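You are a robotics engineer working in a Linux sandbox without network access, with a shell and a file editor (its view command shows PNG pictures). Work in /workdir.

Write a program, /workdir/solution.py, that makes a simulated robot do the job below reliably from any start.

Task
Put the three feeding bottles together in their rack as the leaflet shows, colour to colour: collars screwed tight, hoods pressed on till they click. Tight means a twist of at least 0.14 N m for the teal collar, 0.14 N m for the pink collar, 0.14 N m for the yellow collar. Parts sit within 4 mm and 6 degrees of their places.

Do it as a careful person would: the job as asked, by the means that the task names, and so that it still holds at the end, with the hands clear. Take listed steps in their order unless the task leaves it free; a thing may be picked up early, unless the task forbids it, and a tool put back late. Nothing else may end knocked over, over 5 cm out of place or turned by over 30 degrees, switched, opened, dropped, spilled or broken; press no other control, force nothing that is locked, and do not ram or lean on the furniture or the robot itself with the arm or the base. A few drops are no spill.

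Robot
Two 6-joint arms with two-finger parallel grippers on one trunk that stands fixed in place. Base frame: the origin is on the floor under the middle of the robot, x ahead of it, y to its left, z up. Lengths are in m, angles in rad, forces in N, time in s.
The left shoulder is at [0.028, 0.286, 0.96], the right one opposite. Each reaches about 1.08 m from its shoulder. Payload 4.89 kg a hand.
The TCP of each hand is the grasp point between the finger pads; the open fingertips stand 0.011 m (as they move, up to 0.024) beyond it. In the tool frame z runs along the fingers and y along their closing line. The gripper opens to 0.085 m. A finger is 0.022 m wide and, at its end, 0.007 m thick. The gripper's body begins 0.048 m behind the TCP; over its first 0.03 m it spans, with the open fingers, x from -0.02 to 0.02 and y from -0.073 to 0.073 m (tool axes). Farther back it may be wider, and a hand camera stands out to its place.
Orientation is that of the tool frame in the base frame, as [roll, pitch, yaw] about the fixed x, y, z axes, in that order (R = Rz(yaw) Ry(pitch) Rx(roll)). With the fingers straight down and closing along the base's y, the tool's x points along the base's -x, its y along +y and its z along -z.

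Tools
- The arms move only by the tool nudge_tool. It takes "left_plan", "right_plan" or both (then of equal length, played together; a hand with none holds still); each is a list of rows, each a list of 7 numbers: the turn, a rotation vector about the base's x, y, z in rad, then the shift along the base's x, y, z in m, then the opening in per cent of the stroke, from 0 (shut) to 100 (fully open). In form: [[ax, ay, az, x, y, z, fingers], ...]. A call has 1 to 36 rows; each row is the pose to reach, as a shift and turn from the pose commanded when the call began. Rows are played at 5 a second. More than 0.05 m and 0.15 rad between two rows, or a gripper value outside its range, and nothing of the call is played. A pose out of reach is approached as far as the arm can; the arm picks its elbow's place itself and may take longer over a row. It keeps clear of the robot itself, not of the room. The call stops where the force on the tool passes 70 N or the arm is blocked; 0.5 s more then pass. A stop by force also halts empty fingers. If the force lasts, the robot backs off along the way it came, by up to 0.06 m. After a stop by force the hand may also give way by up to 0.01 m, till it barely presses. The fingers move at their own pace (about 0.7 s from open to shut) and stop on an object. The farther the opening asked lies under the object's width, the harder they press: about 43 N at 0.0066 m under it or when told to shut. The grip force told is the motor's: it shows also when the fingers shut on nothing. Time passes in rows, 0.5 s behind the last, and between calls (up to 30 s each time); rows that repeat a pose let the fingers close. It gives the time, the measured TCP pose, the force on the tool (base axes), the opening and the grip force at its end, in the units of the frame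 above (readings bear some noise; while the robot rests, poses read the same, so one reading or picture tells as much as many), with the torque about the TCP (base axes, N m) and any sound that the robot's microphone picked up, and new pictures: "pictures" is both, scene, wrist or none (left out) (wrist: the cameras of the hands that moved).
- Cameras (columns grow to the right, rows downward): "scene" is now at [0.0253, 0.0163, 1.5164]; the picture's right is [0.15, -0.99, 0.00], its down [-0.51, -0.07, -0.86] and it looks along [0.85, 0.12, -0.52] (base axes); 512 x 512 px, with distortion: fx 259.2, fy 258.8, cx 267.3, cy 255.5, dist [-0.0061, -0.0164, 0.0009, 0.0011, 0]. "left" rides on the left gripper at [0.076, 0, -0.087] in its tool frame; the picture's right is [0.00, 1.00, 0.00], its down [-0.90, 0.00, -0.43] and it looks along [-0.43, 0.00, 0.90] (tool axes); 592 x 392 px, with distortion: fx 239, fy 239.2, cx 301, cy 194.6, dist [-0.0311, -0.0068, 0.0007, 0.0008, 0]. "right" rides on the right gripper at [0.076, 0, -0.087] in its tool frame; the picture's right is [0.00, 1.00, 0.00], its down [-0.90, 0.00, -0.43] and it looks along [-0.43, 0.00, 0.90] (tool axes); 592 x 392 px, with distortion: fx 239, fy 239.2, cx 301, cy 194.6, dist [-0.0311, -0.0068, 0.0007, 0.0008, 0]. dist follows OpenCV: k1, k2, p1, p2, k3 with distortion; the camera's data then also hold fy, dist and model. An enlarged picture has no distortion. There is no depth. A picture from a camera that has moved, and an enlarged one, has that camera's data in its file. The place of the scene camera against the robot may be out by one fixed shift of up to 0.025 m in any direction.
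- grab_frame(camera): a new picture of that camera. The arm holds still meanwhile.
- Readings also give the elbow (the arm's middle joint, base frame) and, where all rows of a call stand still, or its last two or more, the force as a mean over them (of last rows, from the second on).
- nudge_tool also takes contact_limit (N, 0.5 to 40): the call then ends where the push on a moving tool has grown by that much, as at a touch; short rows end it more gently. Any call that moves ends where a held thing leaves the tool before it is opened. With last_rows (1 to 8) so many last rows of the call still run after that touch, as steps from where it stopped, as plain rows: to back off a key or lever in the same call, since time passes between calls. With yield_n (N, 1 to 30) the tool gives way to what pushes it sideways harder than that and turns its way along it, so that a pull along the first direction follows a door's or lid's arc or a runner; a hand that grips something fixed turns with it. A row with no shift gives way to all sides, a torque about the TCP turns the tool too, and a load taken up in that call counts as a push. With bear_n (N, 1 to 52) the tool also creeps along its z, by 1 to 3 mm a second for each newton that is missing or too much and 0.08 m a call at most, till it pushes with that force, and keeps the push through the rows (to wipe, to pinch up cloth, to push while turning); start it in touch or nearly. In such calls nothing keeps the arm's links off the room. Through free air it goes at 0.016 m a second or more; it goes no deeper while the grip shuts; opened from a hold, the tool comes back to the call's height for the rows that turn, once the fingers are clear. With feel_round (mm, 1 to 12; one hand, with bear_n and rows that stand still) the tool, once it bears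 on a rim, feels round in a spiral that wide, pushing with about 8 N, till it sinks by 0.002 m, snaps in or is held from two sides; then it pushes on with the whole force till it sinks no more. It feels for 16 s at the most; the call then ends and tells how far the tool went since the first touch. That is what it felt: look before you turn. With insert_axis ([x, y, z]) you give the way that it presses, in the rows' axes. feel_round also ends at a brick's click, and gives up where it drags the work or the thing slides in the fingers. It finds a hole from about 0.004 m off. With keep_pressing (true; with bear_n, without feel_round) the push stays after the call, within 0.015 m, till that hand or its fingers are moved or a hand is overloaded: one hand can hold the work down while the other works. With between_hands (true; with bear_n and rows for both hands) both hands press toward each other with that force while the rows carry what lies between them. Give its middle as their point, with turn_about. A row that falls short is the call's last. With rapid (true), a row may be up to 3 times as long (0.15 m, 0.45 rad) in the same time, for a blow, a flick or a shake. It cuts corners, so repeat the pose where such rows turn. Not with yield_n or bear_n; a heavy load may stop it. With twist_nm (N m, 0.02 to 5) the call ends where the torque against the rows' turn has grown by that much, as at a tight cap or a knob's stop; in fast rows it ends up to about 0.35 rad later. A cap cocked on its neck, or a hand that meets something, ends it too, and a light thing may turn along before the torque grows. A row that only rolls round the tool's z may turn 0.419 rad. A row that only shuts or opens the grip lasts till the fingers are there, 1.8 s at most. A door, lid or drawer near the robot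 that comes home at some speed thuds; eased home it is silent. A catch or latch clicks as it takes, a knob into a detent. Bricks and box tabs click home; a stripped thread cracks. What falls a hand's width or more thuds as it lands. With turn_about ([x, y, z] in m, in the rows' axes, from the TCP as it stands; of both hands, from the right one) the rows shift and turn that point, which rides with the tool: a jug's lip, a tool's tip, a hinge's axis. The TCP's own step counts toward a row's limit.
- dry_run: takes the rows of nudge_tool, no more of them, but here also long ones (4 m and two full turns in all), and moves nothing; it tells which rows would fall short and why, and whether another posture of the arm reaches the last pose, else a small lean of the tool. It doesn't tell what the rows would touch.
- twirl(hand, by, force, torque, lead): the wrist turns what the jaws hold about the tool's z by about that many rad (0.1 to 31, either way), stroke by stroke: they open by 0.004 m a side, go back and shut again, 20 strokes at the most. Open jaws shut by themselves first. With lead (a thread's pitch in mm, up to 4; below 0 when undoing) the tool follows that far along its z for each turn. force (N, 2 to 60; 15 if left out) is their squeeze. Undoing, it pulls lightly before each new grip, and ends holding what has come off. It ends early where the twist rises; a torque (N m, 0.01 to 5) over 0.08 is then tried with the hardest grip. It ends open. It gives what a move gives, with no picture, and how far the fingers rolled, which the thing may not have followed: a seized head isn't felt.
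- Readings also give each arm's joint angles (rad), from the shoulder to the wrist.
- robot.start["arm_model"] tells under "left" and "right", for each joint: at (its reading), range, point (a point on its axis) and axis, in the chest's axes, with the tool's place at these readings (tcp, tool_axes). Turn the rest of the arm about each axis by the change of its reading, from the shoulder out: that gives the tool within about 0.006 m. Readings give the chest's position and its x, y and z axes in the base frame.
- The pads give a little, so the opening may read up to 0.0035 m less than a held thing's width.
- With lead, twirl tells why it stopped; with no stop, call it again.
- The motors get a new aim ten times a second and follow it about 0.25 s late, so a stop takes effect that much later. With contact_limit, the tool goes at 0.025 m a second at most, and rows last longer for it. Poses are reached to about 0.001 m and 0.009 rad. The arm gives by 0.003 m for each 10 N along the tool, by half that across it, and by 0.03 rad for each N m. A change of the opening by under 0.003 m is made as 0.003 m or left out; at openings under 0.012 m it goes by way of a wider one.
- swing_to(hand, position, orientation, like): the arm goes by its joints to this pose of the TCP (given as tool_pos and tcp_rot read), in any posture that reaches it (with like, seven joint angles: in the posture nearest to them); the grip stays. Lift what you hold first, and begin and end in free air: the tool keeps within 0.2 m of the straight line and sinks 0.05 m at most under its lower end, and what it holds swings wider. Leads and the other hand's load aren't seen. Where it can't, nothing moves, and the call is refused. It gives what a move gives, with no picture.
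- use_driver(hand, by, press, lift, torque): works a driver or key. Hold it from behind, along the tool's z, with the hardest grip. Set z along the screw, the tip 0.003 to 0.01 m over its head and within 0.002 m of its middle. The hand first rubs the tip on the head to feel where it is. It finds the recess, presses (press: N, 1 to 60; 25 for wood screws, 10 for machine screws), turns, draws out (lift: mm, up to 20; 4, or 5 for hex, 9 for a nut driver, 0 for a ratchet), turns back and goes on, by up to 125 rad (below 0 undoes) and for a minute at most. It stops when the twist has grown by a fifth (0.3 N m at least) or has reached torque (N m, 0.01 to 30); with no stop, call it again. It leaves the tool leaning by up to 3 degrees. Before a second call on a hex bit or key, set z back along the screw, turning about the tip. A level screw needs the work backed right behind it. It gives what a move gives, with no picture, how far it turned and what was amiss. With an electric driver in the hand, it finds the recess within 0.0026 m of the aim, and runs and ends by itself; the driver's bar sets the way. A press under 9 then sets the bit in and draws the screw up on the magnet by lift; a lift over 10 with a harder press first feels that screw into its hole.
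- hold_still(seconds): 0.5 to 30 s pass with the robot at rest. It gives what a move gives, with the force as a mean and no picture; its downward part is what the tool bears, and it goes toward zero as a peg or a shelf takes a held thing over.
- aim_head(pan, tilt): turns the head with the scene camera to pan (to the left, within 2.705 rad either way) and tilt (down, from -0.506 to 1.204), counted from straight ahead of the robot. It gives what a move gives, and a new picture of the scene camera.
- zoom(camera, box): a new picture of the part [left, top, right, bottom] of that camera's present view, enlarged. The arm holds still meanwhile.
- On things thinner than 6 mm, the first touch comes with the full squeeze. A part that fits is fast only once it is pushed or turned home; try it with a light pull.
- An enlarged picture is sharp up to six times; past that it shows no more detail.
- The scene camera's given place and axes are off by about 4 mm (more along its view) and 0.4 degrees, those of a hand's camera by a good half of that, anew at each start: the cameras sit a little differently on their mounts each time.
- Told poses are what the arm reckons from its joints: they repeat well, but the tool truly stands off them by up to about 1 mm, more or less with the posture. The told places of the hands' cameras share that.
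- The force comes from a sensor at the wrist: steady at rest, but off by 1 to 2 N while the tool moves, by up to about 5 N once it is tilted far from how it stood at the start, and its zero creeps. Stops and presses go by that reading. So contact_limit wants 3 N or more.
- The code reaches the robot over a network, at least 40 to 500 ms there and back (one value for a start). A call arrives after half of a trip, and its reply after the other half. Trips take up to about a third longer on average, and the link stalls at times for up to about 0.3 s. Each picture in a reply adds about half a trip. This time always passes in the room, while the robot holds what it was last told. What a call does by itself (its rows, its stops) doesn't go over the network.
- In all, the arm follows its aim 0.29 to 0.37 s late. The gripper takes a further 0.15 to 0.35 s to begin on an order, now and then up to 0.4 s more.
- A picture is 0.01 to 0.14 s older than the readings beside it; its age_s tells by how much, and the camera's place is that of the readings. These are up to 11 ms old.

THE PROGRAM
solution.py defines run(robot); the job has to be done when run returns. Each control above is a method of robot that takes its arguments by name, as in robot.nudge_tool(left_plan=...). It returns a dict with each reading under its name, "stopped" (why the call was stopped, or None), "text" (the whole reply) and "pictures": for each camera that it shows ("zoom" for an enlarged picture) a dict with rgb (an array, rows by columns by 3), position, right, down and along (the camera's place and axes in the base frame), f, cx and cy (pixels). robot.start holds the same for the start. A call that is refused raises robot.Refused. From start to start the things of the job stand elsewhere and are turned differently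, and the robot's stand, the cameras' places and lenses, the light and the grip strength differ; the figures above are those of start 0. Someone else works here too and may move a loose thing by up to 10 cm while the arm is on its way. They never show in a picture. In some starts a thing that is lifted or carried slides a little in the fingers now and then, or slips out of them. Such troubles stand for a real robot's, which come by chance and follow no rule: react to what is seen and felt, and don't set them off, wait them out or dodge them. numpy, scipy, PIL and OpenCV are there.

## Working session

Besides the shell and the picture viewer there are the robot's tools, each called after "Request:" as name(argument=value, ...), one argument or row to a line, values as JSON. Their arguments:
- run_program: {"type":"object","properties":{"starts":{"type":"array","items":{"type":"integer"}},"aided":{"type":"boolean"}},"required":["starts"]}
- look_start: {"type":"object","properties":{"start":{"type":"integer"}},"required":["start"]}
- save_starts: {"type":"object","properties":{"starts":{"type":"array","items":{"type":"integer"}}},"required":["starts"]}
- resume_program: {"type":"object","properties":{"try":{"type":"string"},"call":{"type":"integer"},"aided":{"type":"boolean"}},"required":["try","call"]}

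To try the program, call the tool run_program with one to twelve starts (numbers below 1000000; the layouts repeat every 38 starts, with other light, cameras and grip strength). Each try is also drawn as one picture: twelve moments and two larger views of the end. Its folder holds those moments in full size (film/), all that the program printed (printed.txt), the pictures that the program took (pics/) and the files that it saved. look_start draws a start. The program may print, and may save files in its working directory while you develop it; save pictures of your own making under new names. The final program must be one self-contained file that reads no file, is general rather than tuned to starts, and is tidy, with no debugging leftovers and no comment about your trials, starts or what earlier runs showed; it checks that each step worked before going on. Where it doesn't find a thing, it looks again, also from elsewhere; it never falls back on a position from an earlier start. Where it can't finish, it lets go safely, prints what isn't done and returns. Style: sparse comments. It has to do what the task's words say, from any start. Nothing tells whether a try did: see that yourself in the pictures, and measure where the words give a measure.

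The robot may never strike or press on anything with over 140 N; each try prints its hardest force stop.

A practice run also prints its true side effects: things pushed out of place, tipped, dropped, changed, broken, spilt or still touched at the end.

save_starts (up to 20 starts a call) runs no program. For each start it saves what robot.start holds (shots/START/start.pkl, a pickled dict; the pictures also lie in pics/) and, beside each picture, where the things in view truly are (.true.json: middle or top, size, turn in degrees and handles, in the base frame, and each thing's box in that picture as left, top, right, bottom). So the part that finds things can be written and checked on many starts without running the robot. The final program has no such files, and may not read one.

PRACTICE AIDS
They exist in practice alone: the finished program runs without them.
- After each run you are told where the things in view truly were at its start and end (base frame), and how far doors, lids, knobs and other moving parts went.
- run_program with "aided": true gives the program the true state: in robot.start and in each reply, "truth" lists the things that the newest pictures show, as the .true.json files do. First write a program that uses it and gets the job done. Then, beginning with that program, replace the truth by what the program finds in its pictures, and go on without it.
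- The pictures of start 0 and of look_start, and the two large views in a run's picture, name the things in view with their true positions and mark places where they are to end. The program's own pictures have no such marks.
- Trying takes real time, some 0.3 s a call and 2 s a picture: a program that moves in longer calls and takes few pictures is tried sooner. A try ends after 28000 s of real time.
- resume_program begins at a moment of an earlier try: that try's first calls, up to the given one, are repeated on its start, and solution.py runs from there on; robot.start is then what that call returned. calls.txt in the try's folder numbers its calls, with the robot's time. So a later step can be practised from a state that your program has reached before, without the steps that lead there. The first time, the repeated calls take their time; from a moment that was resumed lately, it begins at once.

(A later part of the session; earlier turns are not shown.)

```bash
cd /workdir && ls && wc -l src/*.py && cat src/a_head.py src/b_shapes.py
```

```text
__pycache__
build.sh
ce.py
data
dev.py
devlog.py
fe.py
he.py
ie.py
kin.py
mont.py
nt.sh
pics
resume.json
rl.py
runs
shots
sm.sh
sol.py
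solution.py
src
src_v024
start0
sub.py
tl.py
tr.sh
v
vis.py
we.py
x
xb.sh
   62 src/a_head.py
  224 src/b_shapes.py
  264 src/c_view.py
   91 src/d_find.py
  205 src/e_arm.py
  318 src/f_scene.py
  484 src/g_job.py
 1648 total
"""Assemble three feeding bottles in their rack.

The left hand does the assembly, the right one hands over what lies out of its reach.
Parts are found with the hand cameras, by fitting their outlines to the picture's edges.
"""
import itertools
import math
from collections import Counter
from dataclasses import dataclass, field, replace
from functools import partial
import devlog  #DBG
from devlog import note, keep, checkpoint  #DBG

import cv2
import numpy as np
from scipy import ndimage, optimize
from scipy.spatial.transform import Rotation

UP = np.array([0.0, 0.0, 1.0])
TABLE = 0.740


class Trouble(Exception):
    """A step did not work out."""


def vec(*values):
    return np.array(values, float)


def unit(v):
    return v / np.maximum(np.linalg.norm(v, axis=-1, keepdims=True), 1e-12)


def turned(rotvec):
    return Rotation.from_rotvec(rotvec).as_matrix()


def rotvec_of(matrix):
    return Rotation.from_matrix(matrix).as_rotvec()


def heading(angle):
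    return vec(math.cos(angle), math.sin(angle), 0)


def bearing_of(v):
    return math.atan2(v[1], v[0])


def wrapped(angle):
    return (angle + np.pi) % math.tau - np.pi


def apart(a, b):
    return float(np.linalg.norm(np.asarray(a)[:2] - np.asarray(b)[:2]))


def lean(axes):
    return math.acos(np.clip(axes[2, 2], -1, 1))


# ---------------------------------------------------------------- shapes

def ring(radius, z, step=0.002, centre=(0, 0)):
    """Points and tangents of a level circle."""
    a = np.linspace(0, 2 * np.pi, max(10, int(2 * np.pi * radius / step)), endpoint=False)
    points = np.c_[centre[0] + radius * np.cos(a), centre[1] + radius * np.sin(a), 0 * a + z]
    return points, np.c_[-np.sin(a), np.cos(a), 0 * a]


class Shape:
    """A turned part, in (radius, height) pairs in mm. Mouths are the radii by which one sees in at its foot and top."""

    def __init__(self, profile, creases, below, skin, rests, mouths=(0, 0), clear=False):
        self.profile, self.creases, self.below, self.skin, self.mouths = (
            np.array(x, float) / 1000 for x in (profile, creases, below, skin, mouths))
        self.rests, self.clear = np.radians(rests), clear
        self.radius, self.height = self.profile.max(0)
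        self.levels = np.arange(0.0001, self.height, 0.0005)
        self.radii = self.radius_at(self.levels)

    def radius_at(self, z):
        return np.interp(z, self.profile[:, 1], self.profile[:, 0])

    def poses(self, tilt, step):
        """The foot and axes at each heading, for a part that rests at a tilt with its middle over the origin."""
        count = 1 + int(math.sin(tilt) * max(self.height, 2 * self.radius) * np.pi / step)
        turns = [turned(math.tau * k / count * UP) @ turned(vec(0, tilt, 0)) for k in range(count)]
        return [(self.rest_height(tilt) * UP - axes[:, 2] * self.height / 2, axes) for axes in turns]

    def rest_height(self, tilt):
        """How high the middle is over a floor that the part touches."""
        return float(((self.profile - (0, self.height / 2)) @ (math.sin(tilt), -math.cos(tilt))).max())

    def sight(self, points, eye):
        """Which points are in plain view, and which lie on the silhouette."""
        ray = unit(eye - points)
        ends = (vec(0, self.height) - points[:, 2:]) / np.where(np.abs(ray[:, 2:]) < 1e-4, 1e-4, ray[:, 2:])
        span = np.clip(ends, -0.05 - self.height, 0.05 + self.height)
        way = span[:, :1] + np.diff(span) * np.linspace(0.002, 0.998, 120)
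        line = points[:, None] + way[..., None] * ray[:, None]
        free = np.hypot(line[..., 0], line[..., 1]) > self.radius_at(line[..., 2]) - 0.00015
        end = int(eye[2] > self.height / 2)
        through = np.linalg.norm(points[:, :2] + ends[:, [end]] * ray[:, :2], axis=1) < self.mouths[end]
        through &= self.clear | (np.hypot(points[:, 0], points[:, 1]) < self.mouths[end])
        return (free | (way < 0.0004)).all(1) | through, free.all(1)

    def contour(self, eye, step=0.002):
        """Points and tangents of the edges that an eye sees, all in the part's frame."""
        sharp = np.vstack([self.creases, self.below[self.below[:, 1] > eye[2]]])
        rim = [ring(r, z, step) for r, z in self.profile if not (sharp == (r, z)).all(1).any()]
        reach, bearing = math.hypot(eye[0], eye[1]), bearing_of(eye)
        spacing = step * np.linalg.norm(eye) / max(reach, 1e-3)
        for (r0, z0), (r1, z1) in zip(self.profile, self.profile[1:]):
            if z1 - z0 < 0.002:
                continue
            cosine = (r0 + (r1 - r0) / (z1 - z0) * (eye[2] - z0)) / max(reach, 1e-6)
            count = int((z1 - z0) / spacing)
            if abs(cosine) < 1 and count:
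                share = (np.arange(count) + 0.5) / count
                r, z = r0 + share * (r1 - r0), z0 + share * (z1 - z0)
                for a in (bearing + math.acos(cosine), bearing - math.acos(cosine)):
                    rim.append((np.c_[r * math.cos(a), r * math.sin(a), z],
                                np.tile(heading(a + np.pi / 2), (count, 1))))
        rim = [np.vstack(x) for x in zip(*rim)]
        creases = [np.vstack(x) for x in zip(*(ring(r, z, step) for r, z in sharp))]
        outer = self.sight(rim[0], eye)[1]
        seen = self.sight(creases[0], eye)[0]
        return tuple(np.vstack([a[outer], b[seen]]) for a, b in zip(rim, creases))


SHAPES = {
    "bottle": Shape([(27, 0), (27, 57), (27.4, 57), (27.4, 70), (27, 70), (27, 74), (22, 80), (21.8, 95)],
                    creases=[(27.4, 57), (27.4, 70), (21.8, 95), (19.6, 95)], below=[(27, 0)],
                    skin=[(27.4, 61), (27.4, 66)], rests=(0, 90, 180), mouths=(0, 19), clear=True),
    "vent": Shape([(15, 0), (19, 20.5), (21.6, 20.5), (21.6, 22.5), (10.6, 22.5), (10.6, 31.5)],
                  creases=[(21.6, 22.5), (10.6, 31.5)], below=[(15, 0), (21.6, 20.5)],
                  skin=[(19, 22.5), (6, 31.5)], rests=(0, 72, 141, 180)),
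    "teat": Shape([(21.7, 0), (21.7, 1.8), (16.2, 1.8), (16.1, 12.4), (14.9, 17.2), (11.5, 21.5), (6, 25.5),
                   (5.4, 37.3)], creases=[(21.7, 1.8), (5.4, 37.3)], below=[(21.7, 0), (13, 0)],
                  skin=[(19, 1.8), (12, 21.5), (2, 37.3)], rests=(0, 116)),
    "collar": Shape([(27.3, 0), (27.3, 15.3), (26.5, 16.5), (24.8, 16.5), (24.4, 21.5)],
                    creases=[(17.1, 21.5), (24.4, 21.5)], below=[(27.3, 0), (23.5, 0)],
                    skin=[(20.5, 21.5)], rests=(0, 90, 180), mouths=(23, 0)),
    "hood": Shape([(27.2, 0), (26.5, 27.2), (22.9, 41.8)], creases=[(27.2, 0), (22.9, 41.8)], below=[(25.5, 0)],
                  skin=[(12, 42)], rests=(0, 91, 180), mouths=(np.inf, np.inf), clear=True),
}


class Slab:
    """A flat thing with round corners."""

    def __init__(self, half, corner, height):
        self.half, self.corner, self.height = vec(*half), corner, height

    def contour(self, eye, step=0.002):
        points, tangents = ring(self.corner, self.height, 2 * step)
        inner = self.half - self.corner
        points[:, :2] += np.where(points[:, :2] < 0, -inner, inner)
        pieces = [(points, tangents)]
        for axis, side in itertools.product((0, 1), (-1, 1)):
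            line = np.tile(vec(0, 0, self.height), (int(inner[axis] / step), 1))
            line[:, axis] = np.linspace(-inner[axis], inner[axis], len(line))
            line[:, 1 - axis] = side * self.half[1 - axis]
            pieces.append((line, np.tile(np.eye(3)[axis], (len(line), 1))))
        return tuple(np.vstack(x) for x in zip(*pieces))

    def gap(self, points):
        """Level distance from the slab's side, for points in its frame; below 0 inside."""
        over = np.abs(points[..., :2]) - (self.half - self.corner)
        return np.linalg.norm(np.maximum(over, 0), axis=-1) + np.minimum(over.max(-1), 0) - self.corner


class Rack(Slab):
    """Its x runs from the teal hole to the yellow one."""
    holes = {"teal": vec(-0.085, 0, 0), "pink": vec(0, 0, 0), "yellow": vec(0.085, 0, 0)}

    def dots(self, colour):
        return self.holes[colour] + [(0, y, self.height) for y in (-0.0365, 0.0365)]

    def contour(self, eye, step=0.002):
        pieces = [super().contour(eye, step)]
        for colour, hole in self.holes.items():
            pieces.append(ring(0.0281, self.height - 0.0015, 2 * step, hole))
            pieces += [ring(0.0045, self.height, step, dot) for dot in self.dots(colour)]
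        return tuple(np.vstack(x) for x in zip(*pieces))


RACK = Rack((0.128, 0.043), 0.015, 0.028)
TRAY = Slab((0.1207, 0.1333), 0.012, 0.011)
TRAY_FLOOR = 0.004

# Log red and log blue against green, under white light.
TINTS = {"teal": vec(-0.8, -0.02), "pink": vec(0.45, 0.18), "yellow": vec(0.14, -0.9),
         "blue": vec(-0.35, 0.29), "amber": vec(0.19, -0.39), "wood": vec(0.15, -0.27)}
BESIDE_BAND = [(0.027, 0.04), (0.025, 0.078)]
COLOURS = ("teal", "pink", "yellow")
PAINTS = {"bottle": COLOURS, "vent": ("blue",), "teat": ("amber",), "collar": COLOURS, "hood": ()}
KINDS, CODED = tuple(PAINTS), ("bottle", "collar")


def tinted(tints, colour):
    """Which of these tints show a colour, pure or thinned."""
    strength = np.linalg.norm(TINTS[colour])
    along = tints @ TINTS[colour] / strength
    aside = np.abs(tints @ vec(-TINTS[colour][1], TINTS[colour][0])) / strength
    return (along > 0.5 * strength) & (aside < 0.06 + 0.2 * along)


@dataclass(eq=False)
class Part:
    kind: str
    colour: str
    foot: np.ndarray
    axes: np.ndarray = field(default_factory=lambda: np.eye(3))
    fast: bool = False

    @property
    def shape(self):
        return SHAPES[self.kind]

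    @property
    def middle(self):
        return self.foot + self.axes[:, 2] * self.shape.height / 2

    @property
    def tilt(self):
        return lean(self.axes)

    @property
    def spot(self):
        """The place on the floor under its middle."""
        return self.middle - self.shape.rest_height(self.tilt) * UP

    @property
    def top(self):
        return self.middle[2] + self.shape.rest_height(np.pi - self.tilt)

    def hull(self):
        return self.foot + np.vstack([ring(r, z, 0.008)[0] for r, z in self.shape.profile]) @ self.axes.T

    def moved(self, at, axes):
        return Part(self.kind, self.colour, at + axes @ self.foot, axes @ self.axes)

    def gap(self, points):
        """Level distance of points that come down past the part."""
        shape, tilt = self.shape, self.tilt
        if tilt:
            corner = shape.radius * abs(math.cos(tilt))
            shadow = Slab((shape.height / 2 * math.sin(tilt) + corner, shape.radius), corner, 0)
            gap = shadow.gap((points - self.middle) @ turned(bearing_of(self.axes[:, 2]) * UP))
        else:
            widest_above = np.maximum.accumulate(shape.radii[::-1])[::-1]
            radius = np.interp(points[..., 2] - self.foot[2] - 0.004, shape.levels, widest_above)
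            gap = np.linalg.norm((points - self.foot)[..., :2], axis=-1) - radius
        return np.where(points[..., 2] < self.top + 0.004, gap, 1)


@dataclass
class Grip:
    width: float     # of the part, where it is gripped
    shut: float      # the opening asked for
    levels: tuple    # heights over its foot, the best first


@dataclass
class Handling:
    along: Grip      # from its top; the levels are those of the fingertips
    across: Grip     # when it has fallen; the levels are those of the contact
    seat: float      # height of its foot over the table, as it is laid in place
    entry: float     # the way down to there that is made by feel
    short: float     # so far above its seat it may be let go
    rights: float    # let go at this tilt, it still comes to stand


HANDLING = {
    "bottle": Handling(Grip(0.054, 0.049, (0.053,)), Grip(0.054, 0.049, (0.045, 0.063)), 0.006, 0.03, 0.014, 0.1),
    "vent": Handling(Grip(0.021, 0.016, (0.0245,)), Grip(0.0432, 0.038, (0.0215,)), 0.0805, 0.026, 0.006, 0.2),
    "teat": Handling(Grip(0.0324, 0.0285, (0.004,)), Grip(0.0434, 0.039, (0.001,)), 0.1035, 0.018, 0.011, 0.55),
    "collar": Handling(Grip(0.055, 0.049, (0.002, 0.0055, 0.009)), Grip(0.055, 0.049, (0.008,)),
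                       0.095, 0.05, 0.003, 0.55),
    "hood": Handling(Grip(0.054, 0.050, (0.012,)), Grip(0.054, 0.050, (0.016,)), 0.107, 0.042, 0.005, 0.3),
}
SOFT = ("teat", "hood")
```

```bash
cd /workdir && cat src/c_view.py src/d_find.py
```

```text
# ---------------------------------------------------------------- pictures

class View:
    """A picture with its camera. Mount corrects the camera's told pose, cast its colours."""

    def __init__(self, picture, told, mount, cast):
        self.told, self.cast = told, cast
        self.rgb = np.asarray(picture["rgb"])
        self.size = vec(self.rgb.shape[1], self.rgb.shape[0])
        self.focal = vec(picture["f"], picture.get("fy", picture["f"]))
        self.centre = vec(picture["cx"], picture["cy"])
        self.dist = np.array(picture.get("dist", np.zeros(5)), float)
        self.remount(mount)
        self.hidden = np.zeros(self.rgb.shape[:2], np.uint8)
        self.log = np.log(self.rgb.astype(np.float32) + 25)
        smooth = cv2.GaussianBlur(self.log, (0, 0), 1.0)
        self.slope = [cv2.Sobel(smooth, cv2.CV_32F, *d, ksize=1) / 2 for d in ((1, 0), (0, 1))]
        self.noise = max(0.002, float(np.percentile(np.linalg.norm(self.slope[0], axis=2), 35)))
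        self.maps = None

    def remount(self, mount):
        at, axes = self.told
        self.at, self.axes = at + mount[:3] @ axes, turned(mount[3:]) @ axes

    def coarse(self, point, scale):
        """This picture shrunk to at most so many pixels to the metre at a point."""
        gain = min(1.0, scale / self.scale(point))
        (f, fy), (cx, cy) = self.focal * gain, (self.centre + 0.5) * gain - 0.5
        rgb, hidden = (cv2.resize(x, None, fx=gain, fy=gain, interpolation=cv2.INTER_AREA)
                       for x in (self.rgb, self.hidden))
        view = View(dict(rgb=rgb, f=f, fy=fy, cx=cx, cy=cy, dist=self.dist), (self.at, self.axes), np.zeros(6),
                    self.cast)
        view.hidden = hidden
        return view

    def project(self, points):
        v = (points - self.at) @ self.axes.T
        x, y = (np.clip(v[..., i] / np.maximum(v[..., 2], 1e-3), -2, 2) for i in (0, 1))
        k1, k2, p1, p2, _ = self.dist
        r2 = x * x + y * y
        gain = 1 + k1 * r2 + k2 * np.minimum(r2, 3) ** 2
        return np.stack([x * gain + 2 * p1 * x * y + p2 * (r2 + 2 * x * x),
                         y * gain + p1 * (r2 + 2 * y * y) + 2 * p2 * x * y], -1) * self.focal + self.centre

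    def scale(self, point):
        """Pixels to the metre at a point."""
        return self.focal[0] / max((point - self.at) @ self.axes[2], 1e-3)

    def normals(self, points, tangents):
        d = unit(self.project(points + 1e-4 * tangents) - self.project(points))
        return np.stack([d[..., 1], -d[..., 0]], -1)

    def shows(self, pixels):
        inside = ((pixels > 1) & (pixels < self.size - 2)).all(-1)
        u, v = np.moveaxis(np.clip(np.rint(pixels), 0, self.size - 1).astype(int), -1, 0)
        return inside & (self.hidden[v, u] == 0)

    def hide(self, points, margin=0.001):
        """Mark the hull of these points as something in the way."""
        hull = cv2.convexHull(np.rint(self.project(points)).astype(np.int32))
        cv2.fillConvexPoly(self.hidden, hull, 1)
        cv2.polylines(self.hidden, [hull], True, 1, int(np.clip(2 * margin * self.scale(points.mean(0)), 1, 60)))
        self.maps = None

    @staticmethod
    def sample(image, pixels):
        grid = np.asarray(pixels, np.float32).reshape(-1, pixels.shape[-2], 2)
        values = cv2.remap(image, grid, None, cv2.INTER_LINEAR, borderMode=cv2.BORDER_REPLICATE)
        return values.reshape(pixels.shape[:-1] + image.shape[2:])

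    def edgeness(self, across, along):
        return across ** 2 / (across ** 2 + 3 * along ** 2 + (3 * self.noise) ** 2)

    def edge_maps(self):
        """How much each pixel looks like an edge, for eight directions."""
        if self.maps is None:
            slopes = [np.linalg.norm(self.slope[0] * math.cos(a) + self.slope[1] * math.sin(a), axis=2)
                      for a in np.arange(8) * np.pi / 8]
            self.maps = np.array([self.edgeness(slopes[i], slopes[i - 4]) for i in range(8)])
            self.maps[:, self.hidden > 0] = 0.3
            self.maps[:, [0, -1]] = self.maps[:, :, [0, -1]] = 0.3
        return self.maps

    def support(self, pixels, normals):
        """Mean edgeness of each of many placings of one outline."""
        turn = np.rint(np.arctan2(normals[..., 1], normals[..., 0]) * 8 / np.pi).astype(int) % 8
        u, v = np.moveaxis(np.clip(np.rint(pixels), 0, self.size - 1).astype(int), -1, 0)
        return self.edge_maps()[turn, v, u].mean(-1)

    def edges_near(self, pixels, normals, span):
        """The best edge across each outline point: its offset in pixels and its edgeness."""
        offsets = np.arange(-span, span + 0.25, 0.5)
        line = pixels[:, None] + offsets[:, None] * normals[:, None]
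        gx, gy = (self.sample(s, line) for s in self.slope)
        nx, ny = normals[:, None, :1], normals[:, None, 1:]
        across, along = np.linalg.norm(gx * nx + gy * ny, axis=-1), np.linalg.norm(gx * ny - gy * nx, axis=-1)
        quality = self.edgeness(across, along)
        peak = (across >= np.roll(across, 1, 1)) & (across >= np.roll(across, -1, 1))
        peak[:, [0, -1]] = False
        merit = peak * quality * across ** 0.25 * np.exp(-(offsets / span) ** 2)
        best, rows = np.clip(merit.argmax(1), 1, len(offsets) - 2), np.arange(len(pixels))
        a, b, c = (across[rows, best + k] for k in (-1, 0, 1))
        shift = np.clip((a - c) / np.minimum(a - 2 * b + c, -1e-9) / 4, -0.25, 0.25)
        return offsets[best] + shift, (quality * peak)[rows, best] * self.shows(pixels)

    def tints(self, points):
        log = self.sample(self.log, self.project(points))
        return np.stack([log[..., 0] - log[..., 1], log[..., 2] - log[..., 1]], -1) - self.cast

    def paint(self, kind, feet, axes=np.eye(3)):
        """For each colour that a part may have, how well it shows if the part is at these feet."""
        def shares(rings):
            points = np.vstack([ring(r, z, 0.005)[0] for r, z in rings])
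            seen = SHAPES[kind].sight(points, eye)[0] if SHAPES[kind].clear else True
            points = feet[..., None, :] + points @ axes.T
            tints, shown = self.tints(points), seen & self.shows(self.project(points))
            return np.array([(tinted(tints, c) & shown).sum(-1) for c in PAINTS[kind]]) / np.maximum(shown.sum(-1), 1)

        if not PAINTS[kind]:
            return {}
        eye = (self.at - feet.reshape(-1, 3).mean(0)) @ axes
        return dict(zip(PAINTS[kind], shares(SHAPES[kind].skin) - (shares(BESIDE_BAND) if kind == "bottle" else 0)))


@dataclass(eq=False)
class Fit:
    foot: np.ndarray
    axes: np.ndarray
    score: float
    shown: float
    points: np.ndarray
    pixels: np.ndarray
    normals: np.ndarray
    weights: np.ndarray


def fit_outline(view, shape, foot, axes, slack, span=0.0015, frame=np.eye(3)):
    """Pull an outline onto the edges. Slack: how far each shift and turn in the frame may go (0 holds it)."""
    slack, change = np.asarray(slack, float), np.zeros(6)
    scale, pivot = view.scale(foot), shape.height / 2

    def pose(d):
        new = turned(frame @ d[3:]) @ axes
        return foot + frame @ d[:3] + pivot * (axes[:, 2] - new[:, 2]), new

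    def placed(points, d):
        at, new = pose(d)
        return at + points @ new.T

    for width in (span, span, span * 0.7, span * 0.5, span * 0.4):
        at, new = pose(change)
        points, tangents = shape.contour(np.linalg.solve(new, view.at - at), 0.0015)
        pixels = view.project(placed(points, change))
        normals = view.normals(placed(points, change), tangents @ new.T)
        reach = max(2.0, round(width * scale))
        offset, quality = view.edges_near(pixels, normals, reach)
        motion = np.stack([((view.project(placed(points, change + d)) - pixels) * normals).sum(1)
                           for d in np.diag(slack) * 0.01], 1) / 0.01
        sigma, step = max(0.6, reach / 4), np.zeros(6)
        for _ in range(5):
            weights = quality / (1 + ((offset - motion @ step) / sigma) ** 2) ** 2
            weighted = motion.T * weights / (8 * sigma ** 2)
            step = np.linalg.solve(weighted @ motion + np.eye(6), weighted @ offset - change / np.maximum(slack, 1e-9))
        change = change + step * slack
    shown = view.shows(pixels)
    close = np.abs(offset - motion @ step) < max(1.0, 0.0005 * scale)
    score = (quality * close).sum() / max(shown.sum(), 20)
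    return Fit(*pose(change), float(score), float(shown.mean()), points, pixels + offset[:, None] * normals,
               normals, weights)


def best_shifts(view, shape, foot, axes, shifts, step=0.003):
    """Edge support of an outline at each of many small shifts."""
    points, tangents = shape.contour(np.linalg.solve(axes, view.at - foot), step)
    points = foot + points @ axes.T
    return view.support(view.project(points + shifts[:, None]), view.normals(points, tangents @ axes.T))


def grid(reach, step):
    line = np.arange(-reach, reach + step / 2, step)
    return np.array([(x, y, 0) for x in line for y in line])


def painted(view, kind, feet, axes=np.eye(3)):
    """A factor that favours the places where a part's colour shows."""
    shares = list(view.paint(kind, feet, axes).values())
    return np.clip(0.4 + np.max(shares, 0), 0.4, 1) if shares else 1.0


def fit_standing(view, shape, foot, reach, depth=0.0):
    """Fit an upright part that stands within reach of foot, and within depth of its level."""
    ray = (view.at - foot) / (view.at - foot)[2]
    shifts = grid(reach, max(0.0006, 1.2 / view.scale(foot)))
    shifts = np.vstack([shifts + z * ray for z in np.arange(-depth, depth + 0.001, 0.002)])
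    foot = foot + shifts[best_shifts(view, shape, foot, np.eye(3), shifts).argmax()]
    return fit_outline(view, shape, foot, np.eye(3), (0.003, 0.003, 0.001 + depth / 4, 0, 0, 0))


def fit_leaning(view, shape, foot, axes, reach):
    """Fit a part that is not upright and whose pose is roughly known."""
    rough, shifts, options = view.coarse(foot, 1500), grid(reach, 0.0008), []
    for angle in np.arange(-0.12, 0.13, 0.03):
        new = turned(angle * UP) @ axes
        start = foot + (axes - new)[:, 2] * shape.height / 2
        merits = best_shifts(rough, shape, start, new, shifts, 0.002)
        options.append((merits.max(), start + shifts[merits.argmax()], new))
    _, foot, axes = max(options, key=lambda option: option[0])
    slack = (0.002, 0.002, 0.001, 0.04, 0.04, 0.04)
    fit = fit_outline(rough, shape, foot, axes, slack, 0.002)
    return fit_outline(view, shape, fit.foot, fit.axes, slack, 0.0012)


def fit_lying(view, kind, spot, reach, tilts):
    """Fit a part that lies at one of these tilts and any heading, with its middle within reach of a spot."""
    shape, fits = SHAPES[kind], []
    step = shape.radius / 14
    rough, shifts = view.coarse(spot, 1.2 / step), grid(reach, step)
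    for tilt in tilts:
        options = []
        for foot, axes in shape.poses(tilt, 2 * step):
            feet = spot + foot + shifts
            merits = best_shifts(rough, shape, spot + foot, axes, shifts, 0.004) * painted(rough, kind, feet, axes)
            options.append((merits.max(), feet[merits.argmax()], axes))
        for _ in range(3):
            if options:
                _, foot, axes = max(options, key=lambda option: option[0])
                fits.append(fit_leaning(view, shape, foot, axes, 0.004))
                options = [option for option in options if option[2][:, 2] @ axes[:, 2] < 0.95]
    return max(fits, key=lambda fit: fit.score * painted(view, kind, fit.foot, fit.axes))


def fit_held(view, part, hand, pivot, squash):
    """Fit a part that may have slid down, or swung about the closing line, between the fingers."""
    squash = hand @ np.diag([1, squash, 1]) @ hand.T
    steps = np.array(list(itertools.product(np.arange(-3, 4), np.arange(-2, 26, 0.7)))) / 1000
    shifts, odds = steps @ [hand[:, 0], -UP], np.abs(steps) @ (25, 2)
    options = []
    for pitch in np.radians(np.arange(-30, 31, 3)):
        turn = turned(pitch * hand[:, 1])
        foot, axes = pivot + turn @ (part.foot - pivot), squash @ turn @ part.axes
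        doubt = odds + 0.6 * abs(pitch)
        merits = best_shifts(view, part.shape, foot, axes, shifts) - doubt
        options.append((merits.max(), doubt[merits.argmax()], foot + shifts[merits.argmax()], axes))
    fits = [(fit_outline(view, part.shape, foot, axes, (0.0005, 0.0007, 0.0005, 0, 0.008, 0), frame=hand), doubt)
            for _, doubt, foot, axes in sorted(options, key=lambda option: -option[0])[:3]]
    fit = max(fits, key=lambda pair: pair[0].score - pair[1])[0]
    fit.axes = np.linalg.solve(squash, fit.axes)
    return fit


def solve_mount(sightings, mount, level):
    """The camera correction that makes several fits of one part agree, and how far they still miss."""
    def misses(x):
        out = [x[:6] / vec(0.003, 0.003, 0.003, 0.004, 0.004, 0.004), [(x[8] - level) / 0.0005]]
        for view, fit in sightings:
            view.remount(x[:6])
            miss = ((view.project(x[6:] + fit.points) - fit.pixels) * fit.normals).sum(1) / view.scale(fit.foot)
            out.append(miss * np.sqrt(fit.weights / fit.weights.sum()) / 0.0001)
        return np.concatenate(out)

    start = np.r_[mount, np.mean([fit.foot for _, fit in sightings], 0)]
    best = optimize.least_squares(misses, start, x_scale=0.001)
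    return best.x[:6], 0.0001 * math.sqrt((best.fun[7:] ** 2).sum() / len(sightings))


# ---------------------------------------------------------------- searching the table

CELL = 0.003
FIELD = np.stack(np.broadcast_arrays(np.arange(0.42, 1.1, CELL)[:, None], np.arange(-0.6, 1.0, CELL), TABLE), -1)


def cells_of(points):
    return tuple(np.clip(np.rint((points - FIELD[0, 0])[..., :2] / CELL), 0, vec(*FIELD.shape[:2]) - 1).astype(int).T)


def peaks(merit, width, least):
    cells = np.argwhere((merit == ndimage.maximum_filter(merit, width)) & (merit > least))
    return sorted(map(tuple, cells), key=lambda cell: -merit[cell])


def colour_cast(view):
    """The camera's cast, taking the warmer half of what it sees on the table for wood."""
    shown = view.shows(view.project(FIELD))
    tints = view.tints(FIELD)[shown] + view.cast
    return np.median(tints[tints[:, 1] < np.percentile(tints[:, 1], 45)], 0) - TINTS["wood"]


def likely_spots(view, kind, least, tilts=(0,), colours=COLOURS, region=True):
    """Where in a wide picture parts of one kind may rest at these tilts: spots and merits, the likeliest first."""
    shape, merit = SHAPES[kind], np.zeros(FIELD.shape[:2])
    middles = FIELD + shape.rest_height(tilts[0]) * UP
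    worth, tints = view.shows(view.project(middles)) & region, view.tints(middles)
    if PAINTS[kind]:
        stained = np.any([tinted(tints, c) for c in (colours if kind in CODED else PAINTS[kind])], 0) & worth
        worth &= ndimage.maximum_filter(stained, 25)
    poses = [pose for tilt in tilts for pose in shape.poses(tilt, 0.005)]
    for i, j in itertools.product(*(range(0, n, 16) for n in merit.shape)):
        tile = np.s_[i:i + 16, j:j + 16]
        for foot, axes in poses if worth[tile].any() else ():
            feet = FIELD[tile] + 0.003 * UP + foot
            middle = feet.mean((0, 1))
            support = best_shifts(view, shape, middle, axes, (feet - middle).reshape(-1, 3), 0.005)
            support = support.reshape(feet.shape[:2]) * worth[tile] * painted(view, kind, feet, axes)
            merit[tile] = np.maximum(merit[tile], support)
    return [(FIELD[p], merit[p]) for p in peaks(merit, 15, least)]


def bare_wood(view, height=0.0):
    """Which cells of the field show wood, and which show at all."""
    cells = FIELD + height * UP
    shown = view.shows(view.project(cells))
    return shown & (np.linalg.norm(view.tints(cells) - TINTS["wood"], axis=-1) < 0.11), shown


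def likely_slabs(mask, slab, count):
    """Where a map of the field holds a patch of the slab's size: feet, headings and merits, the best first."""
    line = np.arange(-68, 69) * CELL
    around = np.stack(np.broadcast_arrays(line[:, None], line, 0), -1)
    angles, merits = np.arange(0, np.pi, np.pi / 90), []
    for angle in angles:
        gap = slab.gap(around @ turned(angle * UP))
        inner, outer = (gap < 0) & (gap > -0.012), (gap > 0) & (gap < 0.012)
        kernel = inner / inner.sum() - outer / outer.sum()
        merits.append(cv2.filter2D(mask.astype(np.float32), -1, kernel.astype(np.float32)))
    merit, best = np.max(merits, 0), np.argmax(merits, 0)
    return [(FIELD[p], angles[best[p]], merit[p]) for p in peaks(merit, 51, 0.3)[:count]]


def likely_racks(view):
    wood, _ = bare_wood(view)
    top = FIELD + RACK.height * UP
    light = view.sample(view.log, view.project(top))[..., 1]
    white = (np.linalg.norm(view.tints(top), axis=-1) < 0.1) & (light > np.median(light[wood]) - 0.05)
    return likely_slabs(np.where(view.shows(view.project(top)), white, 0.3), RACK, 2)


def fit_slab(view, slab, foot, angle, reach):
    shifts = grid(reach, 0.0015)
    turns = angle + np.arange(-reach, reach + 1e-6, 0.0015) / 0.15
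    merits = np.array([best_shifts(view, slab, foot, turned(a * UP), shifts) for a in turns])
    i, j = np.unravel_index(merits.argmax(), merits.shape)
    return fit_outline(view, slab, foot + shifts[j], turned(turns[i] * UP), (0.003, 0.003, 0.0005, 0, 0, 0.03), 0.002)


def fit_rack(view, foot, angle, reach, dots):
    """The rack's fit near a guess, turned as its dots tell; None unless so many of them show."""
    fit = fit_slab(view, RACK, foot, angle, reach)
    ways = [fit.axes, turned(np.pi * UP) @ fit.axes]
    votes = [0, 0]
    for (way, axes), colour in itertools.product(enumerate(ways), COLOURS):
        spots = fit.foot + RACK.dots(colour) @ axes.T
        votes[way] += (tinted(view.tints(spots), colour) & view.shows(view.project(spots))).sum()
    fit.axes = ways[int(np.argmax(votes))]
    return fit if max(votes) >= dots and fit.score > 0.4 else None
```

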